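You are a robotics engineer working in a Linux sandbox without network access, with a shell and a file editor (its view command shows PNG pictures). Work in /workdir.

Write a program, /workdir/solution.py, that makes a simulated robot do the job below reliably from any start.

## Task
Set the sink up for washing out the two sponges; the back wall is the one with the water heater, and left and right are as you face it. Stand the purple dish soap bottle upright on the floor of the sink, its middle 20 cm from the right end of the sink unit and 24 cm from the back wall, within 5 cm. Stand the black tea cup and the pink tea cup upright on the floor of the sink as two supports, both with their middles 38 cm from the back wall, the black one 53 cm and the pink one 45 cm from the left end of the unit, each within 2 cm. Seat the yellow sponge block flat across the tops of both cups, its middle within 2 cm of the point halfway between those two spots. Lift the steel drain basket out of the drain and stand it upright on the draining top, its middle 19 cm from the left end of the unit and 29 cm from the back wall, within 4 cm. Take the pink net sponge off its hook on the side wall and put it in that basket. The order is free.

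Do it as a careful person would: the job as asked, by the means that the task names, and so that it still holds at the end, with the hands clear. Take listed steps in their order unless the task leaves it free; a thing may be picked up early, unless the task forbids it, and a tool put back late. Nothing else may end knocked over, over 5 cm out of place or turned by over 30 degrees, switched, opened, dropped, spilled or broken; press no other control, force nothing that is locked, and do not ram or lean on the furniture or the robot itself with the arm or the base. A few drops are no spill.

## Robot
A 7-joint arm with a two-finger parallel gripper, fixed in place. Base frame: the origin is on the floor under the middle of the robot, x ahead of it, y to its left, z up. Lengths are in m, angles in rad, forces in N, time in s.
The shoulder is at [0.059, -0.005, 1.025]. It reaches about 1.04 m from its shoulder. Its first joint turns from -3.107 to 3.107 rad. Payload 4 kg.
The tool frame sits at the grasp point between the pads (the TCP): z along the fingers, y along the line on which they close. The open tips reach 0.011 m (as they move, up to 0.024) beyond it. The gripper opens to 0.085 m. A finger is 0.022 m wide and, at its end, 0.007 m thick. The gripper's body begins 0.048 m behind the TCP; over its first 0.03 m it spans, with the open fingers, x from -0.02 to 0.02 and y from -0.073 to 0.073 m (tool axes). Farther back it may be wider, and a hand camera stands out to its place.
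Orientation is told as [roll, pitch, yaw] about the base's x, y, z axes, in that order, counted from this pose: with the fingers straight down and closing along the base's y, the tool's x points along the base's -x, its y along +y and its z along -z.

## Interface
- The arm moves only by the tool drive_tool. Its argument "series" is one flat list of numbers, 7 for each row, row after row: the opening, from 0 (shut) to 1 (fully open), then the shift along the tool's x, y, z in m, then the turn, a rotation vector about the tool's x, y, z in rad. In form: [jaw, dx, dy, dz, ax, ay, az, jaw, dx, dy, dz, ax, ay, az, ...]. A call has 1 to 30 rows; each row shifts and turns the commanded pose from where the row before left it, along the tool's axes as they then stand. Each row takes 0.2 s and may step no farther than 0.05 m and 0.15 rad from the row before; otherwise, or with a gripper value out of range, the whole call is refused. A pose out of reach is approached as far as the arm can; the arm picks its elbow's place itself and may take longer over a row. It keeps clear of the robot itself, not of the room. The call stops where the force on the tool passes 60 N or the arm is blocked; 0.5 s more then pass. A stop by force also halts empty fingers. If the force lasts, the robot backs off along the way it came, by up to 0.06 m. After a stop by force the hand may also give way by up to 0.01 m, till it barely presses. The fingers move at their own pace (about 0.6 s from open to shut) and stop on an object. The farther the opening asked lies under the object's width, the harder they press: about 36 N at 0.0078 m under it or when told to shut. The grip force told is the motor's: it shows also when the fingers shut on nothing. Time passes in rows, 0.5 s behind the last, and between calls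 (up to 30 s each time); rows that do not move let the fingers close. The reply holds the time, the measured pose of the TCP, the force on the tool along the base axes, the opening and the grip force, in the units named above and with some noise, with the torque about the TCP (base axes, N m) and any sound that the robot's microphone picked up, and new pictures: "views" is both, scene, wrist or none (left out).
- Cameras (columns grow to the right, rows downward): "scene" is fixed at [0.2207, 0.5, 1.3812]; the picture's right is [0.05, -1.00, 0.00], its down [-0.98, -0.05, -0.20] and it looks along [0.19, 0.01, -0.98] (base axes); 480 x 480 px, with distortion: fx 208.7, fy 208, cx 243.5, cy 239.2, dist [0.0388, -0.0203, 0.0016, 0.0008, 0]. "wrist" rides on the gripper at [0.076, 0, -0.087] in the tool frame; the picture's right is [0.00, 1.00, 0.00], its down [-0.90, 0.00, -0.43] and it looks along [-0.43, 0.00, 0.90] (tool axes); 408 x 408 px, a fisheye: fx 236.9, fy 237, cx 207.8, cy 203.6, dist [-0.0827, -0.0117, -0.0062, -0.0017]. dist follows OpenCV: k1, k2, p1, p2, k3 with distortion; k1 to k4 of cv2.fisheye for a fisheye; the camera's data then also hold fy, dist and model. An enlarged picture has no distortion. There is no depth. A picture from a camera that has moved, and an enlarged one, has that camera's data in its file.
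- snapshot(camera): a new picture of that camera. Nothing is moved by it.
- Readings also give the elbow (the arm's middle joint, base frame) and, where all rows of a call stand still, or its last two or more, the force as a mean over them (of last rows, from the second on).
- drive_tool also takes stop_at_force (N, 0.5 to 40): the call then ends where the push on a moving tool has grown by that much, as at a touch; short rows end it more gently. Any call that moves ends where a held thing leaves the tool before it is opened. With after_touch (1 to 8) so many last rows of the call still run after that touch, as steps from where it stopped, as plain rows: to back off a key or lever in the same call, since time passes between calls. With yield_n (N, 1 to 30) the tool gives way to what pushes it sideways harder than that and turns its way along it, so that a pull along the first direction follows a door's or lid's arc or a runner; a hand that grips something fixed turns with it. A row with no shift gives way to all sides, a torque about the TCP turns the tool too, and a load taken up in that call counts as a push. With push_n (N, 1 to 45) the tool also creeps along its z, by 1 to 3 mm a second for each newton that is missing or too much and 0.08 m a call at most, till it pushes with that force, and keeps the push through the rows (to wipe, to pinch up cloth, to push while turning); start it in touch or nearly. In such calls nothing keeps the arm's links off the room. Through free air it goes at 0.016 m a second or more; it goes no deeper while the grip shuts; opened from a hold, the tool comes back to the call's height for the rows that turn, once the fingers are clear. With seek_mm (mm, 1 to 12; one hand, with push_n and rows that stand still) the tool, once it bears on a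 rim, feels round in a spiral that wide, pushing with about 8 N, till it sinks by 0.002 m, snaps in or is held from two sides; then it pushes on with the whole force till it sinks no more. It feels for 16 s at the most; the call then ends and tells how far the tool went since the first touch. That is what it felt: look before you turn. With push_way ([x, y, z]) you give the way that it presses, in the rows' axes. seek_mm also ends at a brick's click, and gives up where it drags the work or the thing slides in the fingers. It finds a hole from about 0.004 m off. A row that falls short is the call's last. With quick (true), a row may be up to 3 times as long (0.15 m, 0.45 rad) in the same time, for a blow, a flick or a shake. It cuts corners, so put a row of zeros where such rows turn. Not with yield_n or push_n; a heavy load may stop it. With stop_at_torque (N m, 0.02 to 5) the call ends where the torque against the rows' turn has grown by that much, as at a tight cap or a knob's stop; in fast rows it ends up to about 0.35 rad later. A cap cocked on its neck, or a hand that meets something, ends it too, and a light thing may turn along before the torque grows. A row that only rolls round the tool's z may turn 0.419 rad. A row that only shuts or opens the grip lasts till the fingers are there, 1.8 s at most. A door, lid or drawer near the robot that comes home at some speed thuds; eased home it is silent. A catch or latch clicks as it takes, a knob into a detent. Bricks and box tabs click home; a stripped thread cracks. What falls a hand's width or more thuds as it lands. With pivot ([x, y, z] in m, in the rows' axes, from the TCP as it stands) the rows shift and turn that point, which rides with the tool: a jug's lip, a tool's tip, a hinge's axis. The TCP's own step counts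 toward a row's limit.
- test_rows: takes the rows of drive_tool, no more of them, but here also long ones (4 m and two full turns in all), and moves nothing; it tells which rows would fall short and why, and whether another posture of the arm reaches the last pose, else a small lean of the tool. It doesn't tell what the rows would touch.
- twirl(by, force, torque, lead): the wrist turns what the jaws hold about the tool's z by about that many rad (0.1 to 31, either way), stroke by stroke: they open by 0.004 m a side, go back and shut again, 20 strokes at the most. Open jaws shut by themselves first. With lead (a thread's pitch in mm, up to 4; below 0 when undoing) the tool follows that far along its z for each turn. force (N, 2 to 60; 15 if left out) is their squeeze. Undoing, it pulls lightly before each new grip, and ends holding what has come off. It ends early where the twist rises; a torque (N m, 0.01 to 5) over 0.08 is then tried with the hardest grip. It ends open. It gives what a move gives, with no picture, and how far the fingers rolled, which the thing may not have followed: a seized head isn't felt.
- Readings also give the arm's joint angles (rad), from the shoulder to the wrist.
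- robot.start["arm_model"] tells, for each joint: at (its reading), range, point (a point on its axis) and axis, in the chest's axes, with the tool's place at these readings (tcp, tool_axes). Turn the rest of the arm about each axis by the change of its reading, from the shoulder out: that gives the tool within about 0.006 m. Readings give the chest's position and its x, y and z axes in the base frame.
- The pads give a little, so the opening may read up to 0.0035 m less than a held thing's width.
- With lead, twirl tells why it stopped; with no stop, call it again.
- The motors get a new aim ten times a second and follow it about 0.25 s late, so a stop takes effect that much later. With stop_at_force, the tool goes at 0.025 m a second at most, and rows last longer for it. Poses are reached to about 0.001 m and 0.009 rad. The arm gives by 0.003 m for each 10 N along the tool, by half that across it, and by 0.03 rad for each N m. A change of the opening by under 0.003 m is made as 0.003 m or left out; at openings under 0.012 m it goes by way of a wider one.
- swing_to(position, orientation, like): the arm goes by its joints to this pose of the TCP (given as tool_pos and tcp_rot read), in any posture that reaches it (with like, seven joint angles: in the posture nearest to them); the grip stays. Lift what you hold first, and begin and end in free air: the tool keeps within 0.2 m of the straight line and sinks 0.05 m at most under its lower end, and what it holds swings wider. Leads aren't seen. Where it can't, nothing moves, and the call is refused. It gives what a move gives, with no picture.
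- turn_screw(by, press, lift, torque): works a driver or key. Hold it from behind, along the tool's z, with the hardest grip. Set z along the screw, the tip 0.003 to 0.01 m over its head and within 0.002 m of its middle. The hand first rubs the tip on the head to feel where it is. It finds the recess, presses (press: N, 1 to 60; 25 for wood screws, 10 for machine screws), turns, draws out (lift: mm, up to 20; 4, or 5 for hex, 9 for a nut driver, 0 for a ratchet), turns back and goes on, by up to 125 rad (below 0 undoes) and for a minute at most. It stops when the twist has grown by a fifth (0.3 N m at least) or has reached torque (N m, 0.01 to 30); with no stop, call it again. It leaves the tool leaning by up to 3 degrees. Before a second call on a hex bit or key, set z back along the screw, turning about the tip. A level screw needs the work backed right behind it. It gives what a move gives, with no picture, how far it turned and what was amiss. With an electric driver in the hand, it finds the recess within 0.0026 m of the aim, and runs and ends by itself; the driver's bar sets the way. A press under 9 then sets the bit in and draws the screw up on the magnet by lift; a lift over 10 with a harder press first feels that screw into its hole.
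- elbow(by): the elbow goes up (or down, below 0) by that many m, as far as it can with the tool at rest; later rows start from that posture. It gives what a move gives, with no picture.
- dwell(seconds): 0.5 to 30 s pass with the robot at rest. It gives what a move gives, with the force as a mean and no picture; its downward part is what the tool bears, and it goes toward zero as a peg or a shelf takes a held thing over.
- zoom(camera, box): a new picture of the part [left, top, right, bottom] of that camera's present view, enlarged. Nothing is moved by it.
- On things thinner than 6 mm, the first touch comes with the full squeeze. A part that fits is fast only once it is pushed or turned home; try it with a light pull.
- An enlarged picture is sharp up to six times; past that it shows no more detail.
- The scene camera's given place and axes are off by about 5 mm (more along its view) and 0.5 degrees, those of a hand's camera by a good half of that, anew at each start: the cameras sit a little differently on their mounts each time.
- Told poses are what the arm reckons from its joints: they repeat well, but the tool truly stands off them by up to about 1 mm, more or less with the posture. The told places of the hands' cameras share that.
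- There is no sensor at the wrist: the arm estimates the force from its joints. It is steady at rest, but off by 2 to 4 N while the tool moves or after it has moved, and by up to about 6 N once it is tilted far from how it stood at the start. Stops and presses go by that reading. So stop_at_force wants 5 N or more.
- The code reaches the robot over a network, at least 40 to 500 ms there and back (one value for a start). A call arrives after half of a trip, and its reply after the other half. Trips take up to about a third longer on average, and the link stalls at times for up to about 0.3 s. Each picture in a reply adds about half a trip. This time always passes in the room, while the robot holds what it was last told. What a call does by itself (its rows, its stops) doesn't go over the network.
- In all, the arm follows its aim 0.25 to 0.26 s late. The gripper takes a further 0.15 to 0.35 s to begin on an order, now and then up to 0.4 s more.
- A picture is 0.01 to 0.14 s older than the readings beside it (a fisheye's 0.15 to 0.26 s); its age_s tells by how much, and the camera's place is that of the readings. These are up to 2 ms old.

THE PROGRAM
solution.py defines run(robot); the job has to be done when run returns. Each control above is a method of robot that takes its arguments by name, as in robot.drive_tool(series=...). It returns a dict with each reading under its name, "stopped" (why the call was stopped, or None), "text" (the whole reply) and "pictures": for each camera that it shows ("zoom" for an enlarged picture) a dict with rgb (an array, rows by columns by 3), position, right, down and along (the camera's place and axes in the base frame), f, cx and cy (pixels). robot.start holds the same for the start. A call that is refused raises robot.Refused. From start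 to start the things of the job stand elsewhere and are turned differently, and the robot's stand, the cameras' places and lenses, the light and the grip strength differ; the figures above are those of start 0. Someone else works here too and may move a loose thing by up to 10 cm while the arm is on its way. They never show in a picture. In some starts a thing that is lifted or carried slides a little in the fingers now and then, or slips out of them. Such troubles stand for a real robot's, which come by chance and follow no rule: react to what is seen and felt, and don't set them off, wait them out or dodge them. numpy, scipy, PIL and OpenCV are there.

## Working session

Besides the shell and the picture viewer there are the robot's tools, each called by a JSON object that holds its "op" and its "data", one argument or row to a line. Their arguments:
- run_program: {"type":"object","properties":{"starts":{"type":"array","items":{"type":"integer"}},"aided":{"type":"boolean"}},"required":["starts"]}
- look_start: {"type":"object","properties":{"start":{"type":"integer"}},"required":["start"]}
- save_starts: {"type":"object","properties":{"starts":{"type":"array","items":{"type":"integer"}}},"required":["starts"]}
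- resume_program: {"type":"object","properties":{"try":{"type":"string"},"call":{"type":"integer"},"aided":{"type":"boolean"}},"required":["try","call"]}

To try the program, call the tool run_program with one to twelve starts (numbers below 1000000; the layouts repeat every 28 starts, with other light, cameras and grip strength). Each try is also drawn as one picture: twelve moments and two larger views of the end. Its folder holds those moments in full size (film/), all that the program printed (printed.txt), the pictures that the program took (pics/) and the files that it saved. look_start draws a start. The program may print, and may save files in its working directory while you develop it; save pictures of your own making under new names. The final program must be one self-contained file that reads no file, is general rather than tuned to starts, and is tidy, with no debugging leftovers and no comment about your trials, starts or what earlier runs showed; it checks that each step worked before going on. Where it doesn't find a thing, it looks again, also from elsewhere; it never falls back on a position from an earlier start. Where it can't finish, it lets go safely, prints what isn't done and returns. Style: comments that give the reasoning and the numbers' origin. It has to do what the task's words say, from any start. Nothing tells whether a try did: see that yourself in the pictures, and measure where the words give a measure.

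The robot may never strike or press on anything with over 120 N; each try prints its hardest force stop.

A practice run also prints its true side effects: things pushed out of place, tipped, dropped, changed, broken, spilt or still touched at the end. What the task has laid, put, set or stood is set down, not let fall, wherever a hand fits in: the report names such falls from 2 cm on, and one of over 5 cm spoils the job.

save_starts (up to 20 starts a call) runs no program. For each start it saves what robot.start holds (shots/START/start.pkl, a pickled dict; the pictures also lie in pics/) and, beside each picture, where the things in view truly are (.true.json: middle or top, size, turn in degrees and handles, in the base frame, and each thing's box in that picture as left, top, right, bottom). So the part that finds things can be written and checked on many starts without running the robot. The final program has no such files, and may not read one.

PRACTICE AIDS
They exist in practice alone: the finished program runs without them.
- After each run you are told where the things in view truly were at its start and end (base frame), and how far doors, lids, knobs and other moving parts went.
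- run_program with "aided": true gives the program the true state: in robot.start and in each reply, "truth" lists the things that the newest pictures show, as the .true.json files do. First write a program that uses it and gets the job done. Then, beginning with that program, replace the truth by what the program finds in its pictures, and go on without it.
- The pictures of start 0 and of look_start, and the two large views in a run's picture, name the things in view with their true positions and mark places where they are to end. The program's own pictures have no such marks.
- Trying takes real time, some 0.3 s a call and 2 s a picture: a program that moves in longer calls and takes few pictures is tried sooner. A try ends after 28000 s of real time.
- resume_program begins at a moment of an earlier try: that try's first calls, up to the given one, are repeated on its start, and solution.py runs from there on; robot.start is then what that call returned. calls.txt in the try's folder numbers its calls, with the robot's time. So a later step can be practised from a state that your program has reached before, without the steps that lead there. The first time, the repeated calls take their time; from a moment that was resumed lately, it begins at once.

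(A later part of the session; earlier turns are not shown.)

View /workdir/dev/m.png

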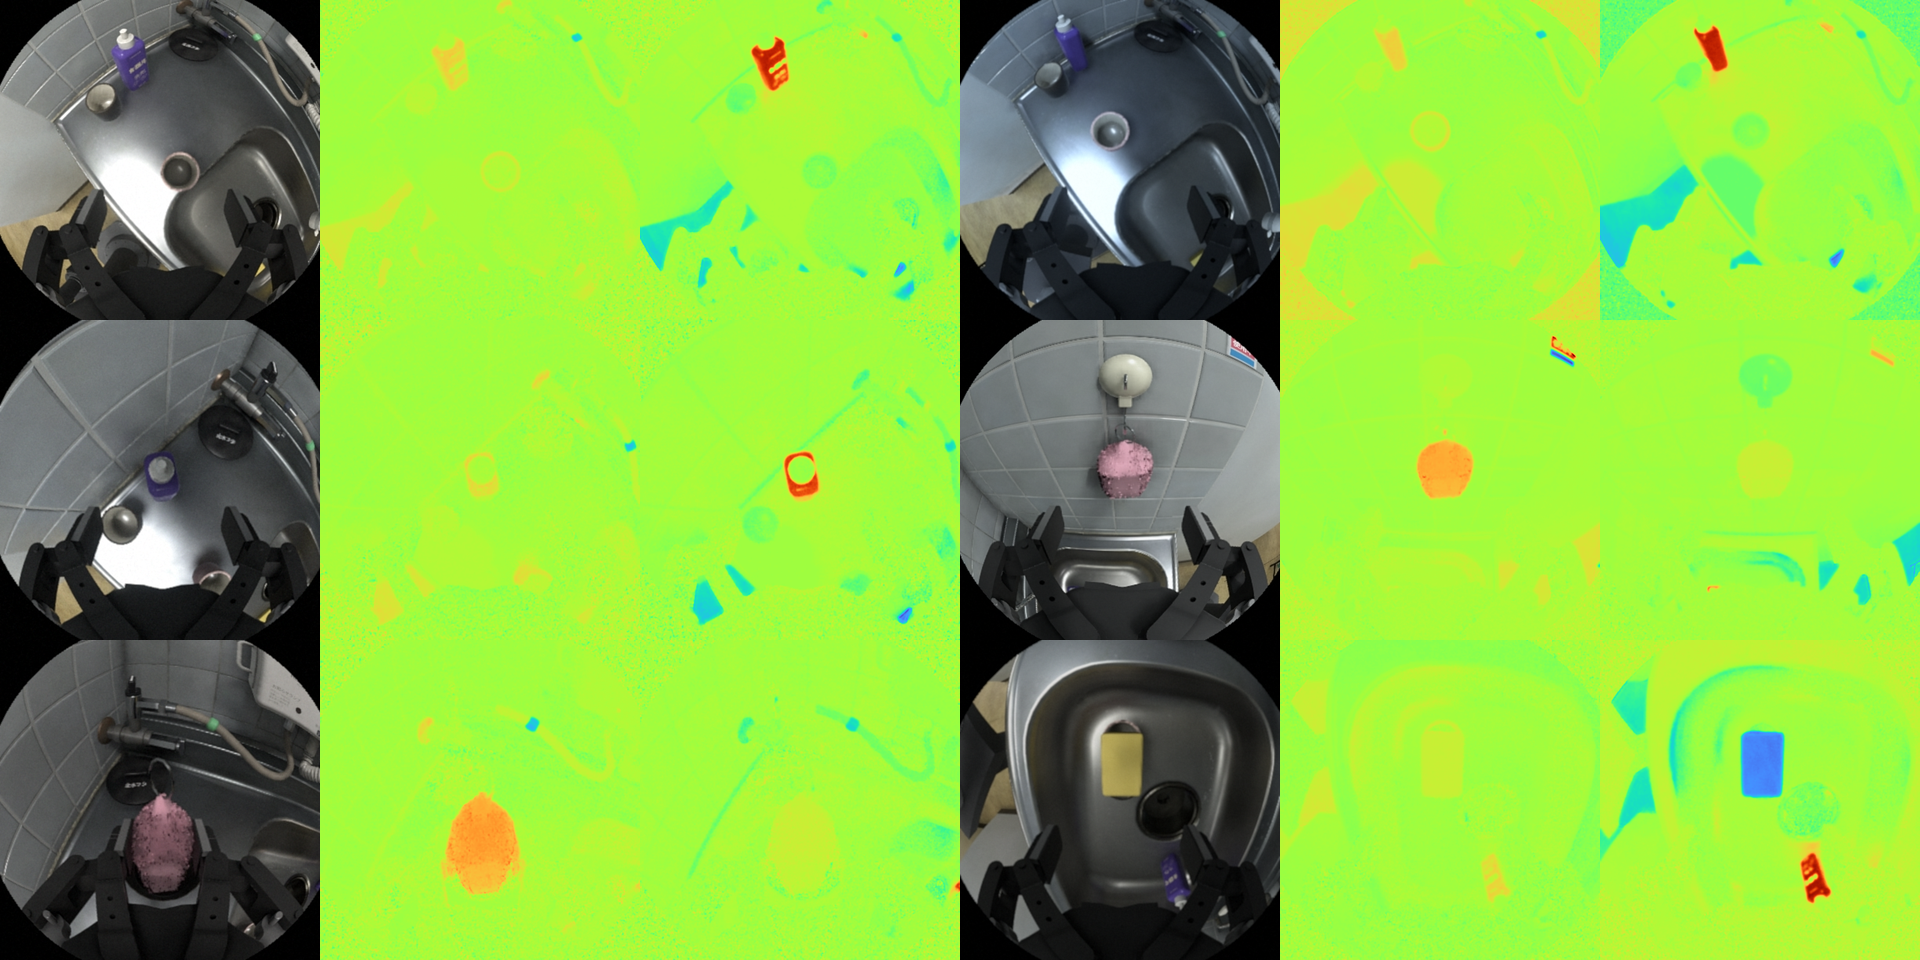

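```bash
cd /workdir; ls; ls src dev runs; cat src/a_head.py; cat src/b_view.py
```

```text
dev
pics
runs
shots
solution.py
src
start0
dev:
data.py
lib.py
m.png
m_scene_0.png
m_scene_12.png
m_scene_24.png
m_wrist_0.png
m_wrist_12.png
m_wrist_24.png
meas.py
meas2.py
mont.py
t_col.py
t_hand.py
t_ik.py
t_sink.py
tab.py

runs:
002_start1
004_start0
005_start0
006_start0
007_start1
007_start2
007_start3
007_start4
007_start5
007_start6
007_start7
007_start8

src:
a_head.py
b_view.py
"""Sets the sink up for washing out the two sponges.

The program first finds the sink unit in its pictures and from then on works in the unit's frame:
the origin is on the room's floor under the middle of the bowl, x runs to the right, y towards
the back wall and z up. Lengths are in m and angles in degrees, except where the robot wants rad.

Each thing is looked for, looked at again from close by and between the open fingers, gripped,
checked in the hand, carried low, set down by touch and looked at once more. Whatever is then
not as the task asks is taken up again.
"""
from dataclasses import dataclass, field

import cv2
import numpy as np
from scipy import ndimage, optimize
from scipy.spatial.transform import Rotation

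# ------------------------------------------------------------------------------------------------
# The sink unit and the task. The unit's dimensions were triangulated from hand-camera pictures.
# ------------------------------------------------------------------------------------------------
TOP_Z, FLOOR_Z = 0.80, 0.64                     # draining top and floor of the bowl
LEFT_END, RIGHT_END, BACK_WALL, FRONT_EDGE = -0.635, 0.354, 0.309, -0.243
BOWL_HALF, BOWL_CORNER = np.array([0.299, 0.203]), 0.108    # the rim, a rounded rectangle
DRAIN, DRAIN_RADIUS, FLANGE_RADIUS = np.array([0.002, 0.048]), 0.066, 0.085
DRAIN_SEAT_Z = 0.549                            # the basket's foot while it hangs in the drain
UP = np.array([0.0, 0.0, 1.0])


def turn(axis, degrees):
    return Rotation.from_rotvec(np.radians(degrees) * np.asarray(axis, float)).as_matrix()


def heading(degrees):
    """The level unit vector(s) at that angle from x."""
    a = np.radians(degrees)
    return np.stack([np.cos(a), np.sin(a), np.zeros_like(a)], -1)


def bearing(vector):
    return float(np.degrees(np.arctan2(vector[1], vector[0])))


def norm(vectors):
    return np.linalg.norm(vectors, axis=-1)


def inside_bowl(points):
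    """How far inside the bowl's rim the points lie, seen from above (below 0: outside)."""
    q = np.abs(points[..., :2]) - (BOWL_HALF - BOWL_CORNER)
    return BOWL_CORNER - norm(np.maximum(q, 0)) - np.minimum(q.max(-1), 0)


def ground_z(points):
    return np.where(inside_bowl(points) > 0, FLOOR_Z, TOP_Z)


# ------------------------------------------------------------------------------------------------
# Pictures
# ------------------------------------------------------------------------------------------------
class View:
    """A picture with its camera placed in a working frame (origin and axes in the base frame)."""

    def __init__(self, picture, origin, axes, gap=None):
        """gap is the gripper's opening if the picture is the hand camera's, else None."""
        self.picture, self.gap = picture, gap
        self.position = (np.asarray(picture["position"]) - origin) @ axes
        self.axes = np.array([picture[k] for k in ("right", "down", "along")]) @ axes
        self.focal = np.array([picture["f"], picture.get("fy", picture["f"])])
        self.centre = np.array([picture["cx"], picture["cy"]])
        self.fisheye = picture.get("model") == "fisheye"
        self.dist = np.array(picture.get("dist", np.zeros(5)), float)
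        rgb = cv2.GaussianBlur(picture["rgb"].astype(np.float32), (0, 0), 0.7)
        self.clear = self._clear_pixels(rgb.shape[:2])
        # Logarithms make edges and colours independent of brightness; the 10 tames dark grain.
        self.log = np.log(rgb + 10)
        # Steel and tiles are grey and fill most of any picture, so the median is the colour cast.
        chroma = self.log[..., [0, 2]] - self.log[..., [1]]
        self.red, self.blue = np.moveaxis(chroma - np.median(chroma[self.clear], 0), -1, 0)
        self.light = self.log.mean(-1) - np.median(self.log.mean(-1)[self.clear])
        self.edges = edges_of(self.log, self.clear)

    def _clear_pixels(self, shape):
        """The pixels that show the room: inside the lens's circle and not on the gripper."""
        clear = np.ones(shape, np.uint8)
        if self.fisheye:
            rows, cols = np.indices(shape)
            clear[np.hypot(cols - self.centre[0], rows - self.centre[1]) > 222] = 0
            # One half of the gripper's outline in this camera, with a margin for the camera's
            # mounting; the finger moves 1930 px for each metre that it closes.
            x = 1930 * self.gap / 2
            half = [(0, 334), (x - 32, 334), (x - 10, 280), (x - 10, 226), (x + 26, 226),
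                    (x + 56, 274), (205, 274), (205, 408), (0, 408)]
            for side in (-1, 1):
                outline = [(self.centre[0] + side * max(a, 0), b) for a, b in half]
                cv2.fillPoly(clear, [np.int32(outline)], 0)
        return clear.astype(bool)

    def project(self, points):
        """Pixels (column, row) of points; far off the picture for those outside the lens's field."""
        x, y, z = np.moveaxis((points - self.position) @ self.axes.T, -1, 0)
        r = np.hypot(x, y) + 1e-9
        angle, k = np.arctan2(r, z), self.dist
        if self.fisheye:
            t = np.minimum(angle, 1.25)
            scale = t * np.polyval([*k[::-1], 1], t * t) / r
            flat = np.stack([x * scale, y * scale], -1)
        else:
            s = np.tan(np.minimum(angle, 1.05))
            a, b = x * s / r, y * s / r
            scale = np.polyval([k[4], k[1], k[0], 1], s * s)
            flat = np.stack([a * scale + 2 * k[2] * a * b + k[3] * (s * s + 2 * a * a),
                             b * scale + 2 * k[3] * a * b + k[2] * (s * s + 2 * b * b)], -1)
        return flat * self.focal + self.centre

    def sample(self, image, points):
        """The image's values where the points (rows by columns by 3) show; 0 off the picture."""
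        pixels = self.project(points).astype(np.float32)
        return cv2.remap(image.astype(np.float32), pixels, None, cv2.INTER_LINEAR)

    def at(self, image, points):
        """The image's values at those of the points that are in view."""
        cells = self.project(points).T[::-1]
        seen = ndimage.map_coordinates(self.clear, cells, order=0)
        return ndimage.map_coordinates(image, cells[:, seen], order=1)

    def trace(self, points, tangents):
        """For the points of a curve that are in view: how well an edge runs along it (1 at best)."""
        pixels = self.project(points)
        way = (self.project(points + 0.001 * tangents) - pixels) @ [1, 1j]
        seen = ndimage.map_coordinates(self.clear, pixels.T[::-1], order=0)
        found = ndimage.map_coordinates(self.edges, pixels.T[::-1], order=1)
        return -(found * np.exp(-2j * np.angle(way))).real[seen]


def plane_grid(middle, half, step):
    """A level grid of points around middle: rows run along y, columns along x."""
    nx, ny = np.round(np.broadcast_to(half, 2) / step).astype(int)
    x, y = np.meshgrid(np.arange(-nx, nx + 1) * step, np.arange(-ny, ny + 1) * step)
    return np.stack([x, y, 0 * x], -1) + middle


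def edges_of(log_image, seen):
    """An image's edges as complex numbers with twice the angle of their normal.

    So light-to-dark and dark-to-light count alike: on steel either may show. The size saturates
    at 1, so that one highlight cannot outvote a whole faint outline.
    """
    gy, gx = np.gradient(log_image, axis=(0, 1))
    power = (gx * gx + gy * gy).mean(-1)
    faint = 2 * np.median(power[seen]) + 1e-4 if seen.any() else 1
    return ((gx + 1j * gy) ** 2).mean(-1) / (power + faint) * seen


def edges_on_grid(view, grid):
    """The edges of the picture as laid onto a level grid, and where the grid is in view."""
    seen = ndimage.binary_erosion(view.sample(view.clear, grid) > 0.99, iterations=2)
    return edges_of(cv2.GaussianBlur(view.sample(view.log, grid), (0, 0), 0.9), seen), 1.0 * seen


def circle(radius, middle=(0, 0), count=72):
    """Points on a circle and the angles of its normals there."""
    angles = np.arange(count) * 360 / count
    return heading(angles)[:, :2] * radius + middle, angles


def outline_votes(edges, seen, outline, step):
    """For each grid point: the sum of edges along the outline laid there, and its share in view."""
    points, normals = outline
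    reach = int(np.abs(points).max() / step) + 2
    cells = tuple(np.round(points[:, ::-1] / step).astype(int).T + reach)
    result = []
    for image, weights in ((edges.real, np.cos(np.radians(2 * normals))),
                           (edges.imag, np.sin(np.radians(2 * normals))), (seen, 1)):
        kernel = np.zeros((2 * reach + 1,) * 2, np.float32)
        np.add.at(kernel, cells, weights / len(points))
        result.append(cv2.filter2D(np.float32(image), -1, kernel, borderType=cv2.BORDER_CONSTANT))
    return result[0] + result[1], result[2]


def outline_match(edges, grid, points, normals):
    """The mean agreement (1 at best) of edges with one outline, between the grid's points too."""
    step = grid[0, 1, 0] - grid[0, 0, 0]
    cells = np.moveaxis((points - grid[0, 0, :2]) / step, -1, 0)[::-1]
    found = ndimage.map_coordinates(edges, cells, order=1)
    return (found * np.exp(-2j * np.radians(normals))).real.mean(-1)


def climb(score, start, steps, halvings=4):
    """Pattern search for the highest score near start. Gives the place and the score."""
    best, steps = np.array(start, float), np.diag(np.array(steps, float))
    value = score(best)
    for _ in range(halvings + 1):
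        for _ in range(12):
            before = value
            for step in (*steps, *-steps):
                trial = score(best + step)
                if trial > value:
                    best, value = best + step, trial
            if value == before:
                break
        steps = steps / 2
    return best, value


# ------------------------------------------------------------------------------------------------
# Finding the sink unit
# ------------------------------------------------------------------------------------------------
def sink_outlines(yaw):
    """Outlines of the unit turned by yaw: the bowl's rim with the front edge, and the drain."""
    straight = BOWL_HALF - BOWL_CORNER
    arcs, normals = circle(BOWL_CORNER, count=68)
    points, normals = [arcs + np.sign(arcs) * straight], [normals]
    along, across = (np.arange(-h, h, 0.01) for h in straight)
    for y, xs in ((BOWL_HALF[1], along), (-BOWL_HALF[1], along),
                  (FRONT_EDGE, np.arange(LEFT_END, RIGHT_END, 0.015))):
        points.append(np.column_stack([xs, 0 * xs + y]))
        normals.append(0 * xs + 90)
    for x in (BOWL_HALF[0], -BOWL_HALF[0]):
        points.append(np.column_stack([0 * across + x, across]))
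        normals.append(0 * across)
    spin = turn(UP, yaw)[:2, :2]
    return [(p @ spin.T, n + yaw) for p, n in ((np.vstack(points), np.hstack(normals)),
                                               circle(FLANGE_RADIUS, DRAIN))]


def find_sink(views):
    """The unit's (x, y, yaw) in the base frame, and how well the pictures bear it out (0 to 1)."""
    def fields(middle, half, step):
        grids = [plane_grid([*middle, z], half, step) for z in (TOP_Z, FLOOR_Z)]
        sums = [[sum(part) for part in zip(*(edges_on_grid(v, g) for v in views))] for g in grids]
        return grids, sums

    weights = (0.7, 0.3)    # the rim is the longer outline; the drain tells front from back
    step = 0.008
    grids, sums = fields((0, 0), 1.3, step)     # all that the arm can reach, and the unit around it
    best = (-np.inf, None)
    for yaw in range(0, 360, 2):
        votes = sum(w * outline_votes(*s, outline, step)[0]
                    for w, s, outline in zip(weights, sums, sink_outlines(yaw)))
        # The robot stands before the front edge.
        votes[grids[0] @ heading(yaw + 90) < -FRONT_EDGE] = 0
        cell = np.unravel_index(votes.argmax(), votes.shape)
        best = max(best, (votes[cell], (*grids[0][cell][:2], yaw)), key=lambda b: b[0])
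    pose = best[1]

    def score(p):
        return sum(w * outline_match(edges, grid, points + p[:2], normals)
                   for w, (edges, _), grid, (points, normals)
                   in zip(weights, sums, grids, sink_outlines(p[2]))) / len(views)

    for step in (0.004, 0.002):
        grids, sums = fields(pose[:2], 0.7, step)
        pose, value = climb(score, pose, [step, step, 200 * step])
    return pose, value
```

```bash
cd /workdir; cat dev/lib.py; cat dev/data.py; cat solution.py; cat dev/t_ik.py; cat dev/t_hand.py; cat dev/mont.py
```

```text
import numpy as np, pickle, cv2
from scipy.spatial.transform import Rotation as Rot
np.set_printoptions(precision=4,suppress=True,linewidth=200)
R0=np.diag([-1.,1.,-1.])
def unit(v): v=np.array(v,float); return v/np.linalg.norm(v)
def frame(z,x):
    z=unit(z); x=np.array(x,float); x=unit(x-z*(x@z)); return np.column_stack([x,np.cross(z,x),z])
def truth(r,name): return [t for t in r['truth'] if t['name']==name]
class Arm:
    def __init__(s,robot,o=None):
        s.robot=robot; s.r=robot.start; s.jaw=1. if s.r['finger_gap']>.08 else 0.; s.log=[]
        if o is None:
            b=truth(s.r,'sink bowl')[0]; o=b['top']
        s.o=np.array([o[0],o[1],0.]); s.S=Rot.from_euler('z',-45,degrees=True).as_matrix()
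    def pose(s):
        return s.S.T@(np.array(s.r['tool_pos'])-s.o), s.S.T@Rot.from_euler('xyz',s.r['tcp_rot']).as_matrix()@R0
    def rows(s,p,R,step=.04,turn=.12,jaw=None):
        p0,Ra=s.pose(); p=np.array(p,float); R=Ra if R is None else R
        rv=Rot.from_matrix(Ra.T@R).as_rotvec()
        n=max(1,int(np.ceil(max(np.linalg.norm(p-p0)/step,np.linalg.norm(rv)/turn))))
        out=[]
        for i in range(n):
            out.append([s.jaw,*(Ra.T@(p-p0)/n),*(rv/n)]); Ra=Ra@Rot.from_rotvec(rv/n).as_matrix()
        return out
    def move(s,p,R=None,step=.04,turn=.12,jaw=None,**kw):
        if jaw is not None: s.jaw=jaw
        rows=s.rows(p,R,step,turn)
        for i in range(0,len(rows),30):
            s.r=s.robot.drive_tool(series=[float(x) for r in rows[i:i+30] for x in r],**kw)
            if s.r['stopped']: break
        q,Q=s.pose()
        print('move',np.array(p),'err',q-p,'rot err %.3f'%(0 if R is None else Rot.from_matrix(Q.T@R).magnitude()),'F',s.S.T@s.r['wrist_force'],'gap',s.r['finger_gap'],s.r['grasp_force'],'q',s.r['joint angles'],'elb',s.S.T@(s.r['elbow']-s.o),s.r['stopped'] or '')
        return s.r
    def grip(s,jaw,n=4):
        s.jaw=jaw; s.r=s.robot.drive_tool(series=[jaw,0,0,0,0,0,0]*n); print('grip',s.r['finger_gap'],s.r['grasp_force'],s.S.T@s.r['wrist_force'],s.r['stopped']); return s.r
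    def snap(s,tag,cam='wrist',box=None):
        r=s.robot.snapshot(camera=cam) if box is None else s.robot.zoom(camera=cam,box=box)
        p=dict(list(r['pictures'].values())[0]); p['tag']=tag; p['o']=s.o; p['truth']=r.get('truth'); p['tool']=s.pose()
        s.log.append(p); pickle.dump(s.log,open('log.pkl','wb')); return p
def Rz(d): return Rot.from_euler('z',d,degrees=True).as_matrix()
def ori(psi,lean=0,toward=270):
    """camera side psi; wrist leaning by lean deg toward azimuth"""
    t=np.radians(toward); ax=np.array([-np.sin(t),np.cos(t),0])
    return Rot.from_rotvec(ax*np.radians(lean)).as_matrix()@Rz(psi)@np.diag([1.,-1,-1])
def rays(p,px):
    px=np.array(px,float).reshape(-1,1,2); K=np.array([[p['f'],0,p['cx']],[0,p.get('fy',p['f']),p['cy']],[0,0,1]])
    if p.get('model')=='fisheye': n=cv2.fisheye.undistortPoints(px,K,np.array(p['dist']))
    else: n=cv2.undistortPoints(px,K,np.array(p.get('dist',np.zeros(5))))
    n=n.reshape(-1,2); S=Rz(-45)
    d=n[:,:1]*p['right']+n[:,1:]*p['down']+p['along']
    return S.T@(p['position']-p['o']),(d/np.linalg.norm(d,axis=1,keepdims=True))@S
def proj(p,P):
    P=np.array(P,float); sh=P.shape[:-1]; P=P.reshape(-1,3)@Rz(-45).T+p['o']-p['position']
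    x,y,z=P@p['right'],P@p['down'],P@p['along']
    if p.get('model')=='fisheye':
        r=np.hypot(x,y)+1e-12; t=np.arctan2(r,z); k=p['dist']; td=t*(1+k[0]*t**2+k[1]*t**4+k[2]*t**6+k[3]*t**8); td=np.where(t>1.25,9,td); a,b=x*td/r,y*td/r
    else:
        a,b=x/z,y/z
        if 'dist' in p:
            k=p['dist']; r2=a*a+b*b; g=1+k[0]*r2+k[1]*r2*r2; a,b=a*g+2*k[2]*a*b+k[3]*(r2+2*a*a),b*g+k[2]*(r2+2*b*b)+2*k[3]*a*b
    return np.stack([a*p['f']+p['cx'],b*p.get('fy',p['f'])+p['cy']],-1).reshape(*sh,2)
def ortho(p,org,e1,e2,n1,n2):
    I,J=np.meshgrid(np.arange(n1),np.arange(n2)); P=np.array(org)+I[...,None]*np.array(e1)+J[...,None]*np.array(e2)
    m=proj(p,P).astype(np.float32); return cv2.remap(p['rgb'],m[...,0],m[...,1],cv2.INTER_CUBIC)
def tri(obs):
    A=np.zeros((3,3));b=np.zeros(3);L=[]
    for p,px in obs:
        o,d=rays(p,px); d=d[0]; M=np.eye(3)-np.outer(d,d); A+=M;b+=M@o;L.append((M,o))
    X=np.linalg.solve(A,b); return X,[round(float(np.linalg.norm(M@(X-o))),4) for M,o in L]
def zoom_at(a,tag,P,half,cam='wrist'):
    p=a.snap(tag,cam); c=proj(p,P); o=Rz(-45).T@(p['position']-p['o']); h=max(34,p['f']*half/np.linalg.norm(np.array(P)-o)); n=p['rgb'].shape[0]
    c=np.clip(c,h,n-h); return a.snap(tag+'z',cam,[int(c[0]-h),int(c[1]-h),int(c[0]+h),int(c[1]+h)])
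def loc(a,name):
    r=a.robot.snapshot(camera='wrist'); 
    return [(a.S.T@(np.array(t['centre'])-a.o),t) for t in truth(r,name)]
def show(a,name):
    for p,t in loc(a,name): print('   TRUE',name,p,t.get('tilt'),t.get('yaw'),t.get('foot_top_z'),'rel tcp',p-a.pose()[0])
import pickle,json,glob,numpy as np,time
from PIL import Image
np.set_printoptions(precision=4,suppress=True,linewidth=200)
for _f in sorted(glob.glob('/workdir/src/[a-z]_*.py')): exec(compile(open(_f).read(),_f,'exec'))
S45=turn(UP,-45)
def start(s):
    st=pickle.load(open(f'/workdir/shots/{s}/start.pkl','rb'))
    T=[]
    for c in('scene','wrist'):
        for t in json.load(open(f'/workdir/shots/{s}/pics/000_{c}.true.json'))['things']:
            if not any(t['name']==u['name'] and t.get('centre')==u.get('centre') for u in T): T.append(t)
    o=[t for t in T if t['name']=='sink bowl'][0]['top']
    return st,T,np.array([o[0],o[1],0.])
def sheet(ims,c=4,name='/workdir/dev/m.png',n=None):
    n=n or ims[0].shape[1]; h=int(n*ims[0].shape[0]/ims[0].shape[1])
    M=Image.new('RGB',(c*n,((len(ims)+c-1)//c)*h))
    for i,im in enumerate(ims): M.paste(Image.fromarray(np.uint8(im)).convert('RGB').resize((n,h),Image.LANCZOS),(i%c*n,i//c*h))
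    M.save(name)
def local(t,o):
    c=S45.T@(np.array(t['centre'])-o); return c
def logs(pattern):
    for f in sorted(glob.glob(pattern)):
        yield f.split('/')[-2],pickle.load(open(f,'rb'))
exec(open('/workdir/dev/lib.py').read())
Z=np.array([0,0,1.])
_f=open('out.txt','w')
import builtins
def print(*x): builtins.print(*x,file=_f,flush=True)
def run(robot):
    a=Arm(robot)
    mv=a.move
    def move(*x,**k):
        r=mv(*x,**k)
        if r['stopped'] and 'left the tool' in r['stopped']:
            builtins.print('LEFT',r['text'][:60].replace('\n',' '),r['finger_gap'],[l for l in r['text'].split('\n') if 'sound' in l or 'heard' in l]); print(r['text']); robot.dwell(seconds=1); a.snap('drop'); a.snap('drops','scene')
            for n in('dish soap bottle','tea cup','drain basket','net sponge','kitchen sponge'): show(a,n)
            if r['finger_gap']<.05 or r['grasp_force']<1: raise SystemError
        return r
    a.move=move
    try: job(robot,a)
    except SystemError: pass
def job(robot,a):
    def up(): a.r=robot.elbow(by=.15)
    def down(p,R):
        a.move(p+Z*.02,R,step=.02)
        a.move(p-Z*.004,R,step=.002,stop_at_force=5)
    a.move([-.2,-.12,1.07],ori(180)); up()
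    a.move([-.33,-.12,1.07],ori(140,30,320)); a.snap('survey')
    b=loc(a,'dish soap bottle')[0][0]
    cups=sorted([p for p,t in loc(a,'tea cup')],key=lambda p:p[0])
    print(b,cups)
    R=ori(135,35,315); g=np.array([b[0],b[1],.968])
    a.move(g-R[:,2]*.1,R); a.snap('b0'); b=loc(a,'dish soap bottle')[0][0]; print('again',b); g=np.array([b[0],b[1],.968]); a.move(g-R[:,2]*.1,R)
    a.move(g-R[:,2]*.01,R,step=.02); a.grip(0); a.snap('b1')
    a.move(g-R[:,2]*.01+Z*.025,R,step=.01); show(a,'dish soap bottle')
    print(robot.dwell(seconds=1)['text'])
    a.move([-.28,-.02,1.0],R)
    R2=ori(90,35,270); a.move([-.1,-.06,1.0],R2); a.move([.13,-.06,1.0],R2); a.move([.154,-.03,.86],R2); 
    q=np.array([.154,.069,.808])-R2[:,2]*.01
    a.move(q+Z*.03,R2); show(a,'dish soap bottle'); a.snap('b2')
    down(q,R2); a.grip(.8); a.move(q-R2[:,2]*.1,R2); a.snap('b3'); show(a,'dish soap bottle')
    a.move([.05,-.08,1.0],R2,jaw=1)
    for c,goal in((cups[1],[-.185,-.071]),(cups[0],[-.105,-.071])):
        R=ori(150,25,330); g=np.array([c[0],c[1],.858])
        a.move([-.2,-.1,.98],R)
        a.move(g-R[:,2]*.1,R); a.snap('c0'); c=min([p for p,t in loc(a,'tea cup')],key=lambda p:np.linalg.norm(p-g)); print('again',c); g[:2]=c[:2]; a.move(g-R[:,2]*.1,R)
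        a.move(g,R,step=.02); a.grip(0); a.snap('c1')
        a.move(g+Z*.03,R,step=.01); show(a,'tea cup')
        if goal[0]>-.15: pass
        R2=ori(170,25,350)
        a.move([*goal,.888],R2); show(a,'tea cup'); q=np.array([*goal,.698])
        down(q,R2); a.grip(1); a.move(q-R2[:,2]*.1,R2); a.snap('c3'); show(a,'tea cup')
        a.move([-.1,-.08,.98],R2)
    k=loc(a,'drain basket')[0][0]
    R=ori(200,17,290); g=np.array([k[0],k[1],.625])-R[:,2]*.008
    a.move([0,-.05,.85],R,jaw=.35); a.move(g-R[:,2]*.08,R); a.snap('k0')
    a.move(g,R,step=.01); a.grip(0); a.snap('k1')
    a.move(g+Z*.105,R,step=.015); show(a,'drain basket'); a.snap('k2')
    a.move([0,-.03,.80],R); a.move([-.1,-.03,.91],R); q=np.array([-.445,.02,.876])-R[:,2]*.008
    a.move(q+Z*.03,R); show(a,'drain basket'); down(q,R); a.grip(.35); a.move(q-R[:,2]*.1,R); a.snap('k3'); show(a,'drain basket')
    a.move([-.1,-.1,1.0],ori(110,10,290),jaw=1); a.move([.05,-.08,1.1],ori(20,20,200))
    R=ori(0,60,180); g=np.array([.322,-.075,1.185])
    a.move(g-R[:,2]*.12,R); a.snap('n0'); a.move(g,R,step=.01); a.grip(.45); a.snap('n2'); show(a,'net sponge')
    a.move(g+[0,0,.008],R,step=.003); a.move(g+[-.008,0,.012],R,step=.003);a.move(g+[-.015,0,.02],R,step=.003); 
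    a.move(g+[-.05,0,.02],R,step=.005); a.snap('n4'); show(a,'net sponge')
    a.move([.15,-.1,1.1],R); R2=ori(110,60,290); a.move([-.05,-.08,1.05],ori(55,60,235));a.move([-.25,-.05,1.02],ori(90,60,270))
    e=np.array([np.cos(np.radians(290)),np.sin(np.radians(290)),0])
    q=np.array([-.445,.02,.8+.098])+e*(.026+.006)
    a.move(q+Z*.1,R2); a.snap('n5'); show(a,'net sponge'); a.move(q,R2,step=.003,stop_at_force=5); a.snap('n6'); a.snap('n6s','scene'); show(a,'net sponge')
    a.grip(1); a.move(a.pose()[0]-R2[:,2]*.08+Z*.03,R2); a.snap('n7'); show(a,'net sponge')
    a.move([-.2,-.1,1.0],ori(150,10,300)); up(); up(); R=ori(180)
    a.move([.1,-.08,.95],R); s=loc(a,'kitchen sponge')[0][0]; g=np.array([s[0],s[1],.660])
    a.move(g+Z*.1,R); a.move(g,R,step=.02); a.grip(.5); a.snap('s1'); a.move(g+Z*.11,R,step=.02); show(a,'kitchen sponge')
    q=np.array([-.145,-.071,.738]); a.move(q+Z*.03,R); show(a,'kitchen sponge'); a.move(q,R,step=.003,stop_at_force=5); a.grip(1); a.move(q+Z*.2,R); a.snap('s2'); show(a,'kitchen sponge')
exec(open('/workdir/dev/data.py').read())
import re
def fk(m,q):
    R=np.eye(3);t=np.zeros(3);P=[];A=[]
    for p,a,q0,x in zip(np.array(m['point']),np.array(m['axis']),m['at'],q):
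        a=a/norm(a);P.append(R@p+t);A.append(R@a); r=Rotation.from_rotvec(a*(x-q0)).as_matrix(); t=t+R@(p-r@p); R=R@r
    return R@m['tcp']+t,R@np.array(m['tool_axes']).T,np.array(P),np.array(A)
def sim(m,q,p1,R1,W):
    p0,R0,_,_=fk(m,q); rv=Rotation.from_matrix(R1@R0.T).as_rotvec()
    n=int(max(norm(p1-p0)/.02,norm(rv)/.06))+1
    for s in np.linspace(0,1,n+1)[1:]:
        for _ in range(2):
            p,R,P,A=fk(m,q); e=np.r_[p0+s*(p1-p0)-p,Rotation.from_matrix(Rotation.from_rotvec(s*rv).as_matrix()@R0@R.T).as_rotvec()]
            J=np.vstack([np.cross(A,p-P).T,A.T]); q=q+W@J.T@np.linalg.solve(J@W@J.T+1e-5*np.eye(6),e)
    return q
for s in (1,8):
    m=start(s)[0]['arm_model']
    Q=[np.array(eval(x)) for x in re.findall(r' q (\[.*?\])',open(f'runs/007_start{s}/out.txt').read())]
    for a,b in zip(Q,Q[1:]):
        if abs(b-a).max()>.6:
            q=sim(m,a,*fk(m,b)[:2],np.eye(7)); print(s,a.round(1),b.round(1),'miss %.2f'%abs(q-b).max())
exec(open('/workdir/dev/data.py').read())
def hand_balls(gap):
    y,tip=gap/2,0.024-0.013*(gap/0.085)**2
    side=[(-0.006,y+0.004,tip-0.005,0.005),(0.006,y+0.004,tip-0.005,0.005),(0,y+0.006,tip-0.022,0.010),(0,y+0.012,tip-0.043,0.014),
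      (0,0.035+0.44*y,-0.063,0.020),(0,0.043,-0.09,0.021),(0,0.018,-0.07,0.022),(0.056,0.026,-0.158,0.026)]
    mid=[(0.076,0,-0.092,0.023),(0.05,0,-0.112,0.02),(0.06,0,-0.158,0.026),(0,0,-0.115,0.042)]+[(0,0,z,0.047) for z in(-0.16,-0.21,-0.26,-0.31)]
    return np.array(side+[(a,-b,c,r) for a,b,c,r in side]+mid)
ims=[]
for s in(19,13,1,12,15,4,23,2):
    st,T,o=start(s); v=View(st['pictures']['scene'],np.zeros(3),np.eye(3))
    R=Rotation.from_euler('xyz',st['tcp_rot']).as_matrix()@np.diag([-1.,1,-1]); B=hand_balls(.085); C=B[:,:3]@R.T+st['tool_pos']
    K=4;im=cv2.resize((255*(st['pictures']['scene']['rgb']/255)**.7).astype(np.uint8),None,fx=K,fy=K,interpolation=cv2.INTER_CUBIC)
    for c,r in zip(C,B[:,3]):
        d=(c-v.position)/norm(c-v.position); e1=np.cross(d,[1,0,0]);e1/=norm(e1);e2=np.cross(d,e1); a=np.linspace(0,6.3,30)[:,None]
        cv2.polylines(im,[np.int32((v.project(c+r*(np.cos(a)*e1+np.sin(a)*e2))+.5)*K)],True,(0,255,0))
    c=np.clip(np.int32(v.project(st['tool_pos']-R[:,2]*.1)*K),330,1920-330); ims.append(im[c[1]-330:c[1]+330,c[0]-330:c[0]+330])
L=pickle.load(open('runs/007_start1/log.pkl','rb'))
for t,g in(('survey',.085),('b1',.028),('c1',.064),('k2',.004)):
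    p=[x for x in L if x['tag']==t][0]; v=View(p,p['o'],S45,g); im=p['rgb'].copy(); im[~v.clear]=im[~v.clear]//2+np.uint8([0,70,0]); ims.append(im)
sheet(ims,n=440)
import sys,pickle,numpy as np
from PIL import Image,ImageDraw
L=pickle.load(open(sys.argv[1]+'/log.pkl','rb'))
if len(sys.argv)>2: L=[p for p in L if p['tag'] in sys.argv[2:]]
n=480; c=4 if len(L)>4 else 2
if len(L)<=4: n=720
M=Image.new('RGB',(c*n,((len(L)+c-1)//c)*n))
for i,p in enumerate(L):
    im=Image.fromarray(p['rgb']).resize((n,n),Image.LANCZOS);ImageDraw.Draw(im).text((5,5),p['tag'],fill='red');M.paste(im,(i%c*n,i//c*n))
M.save('dev/m.png')
```

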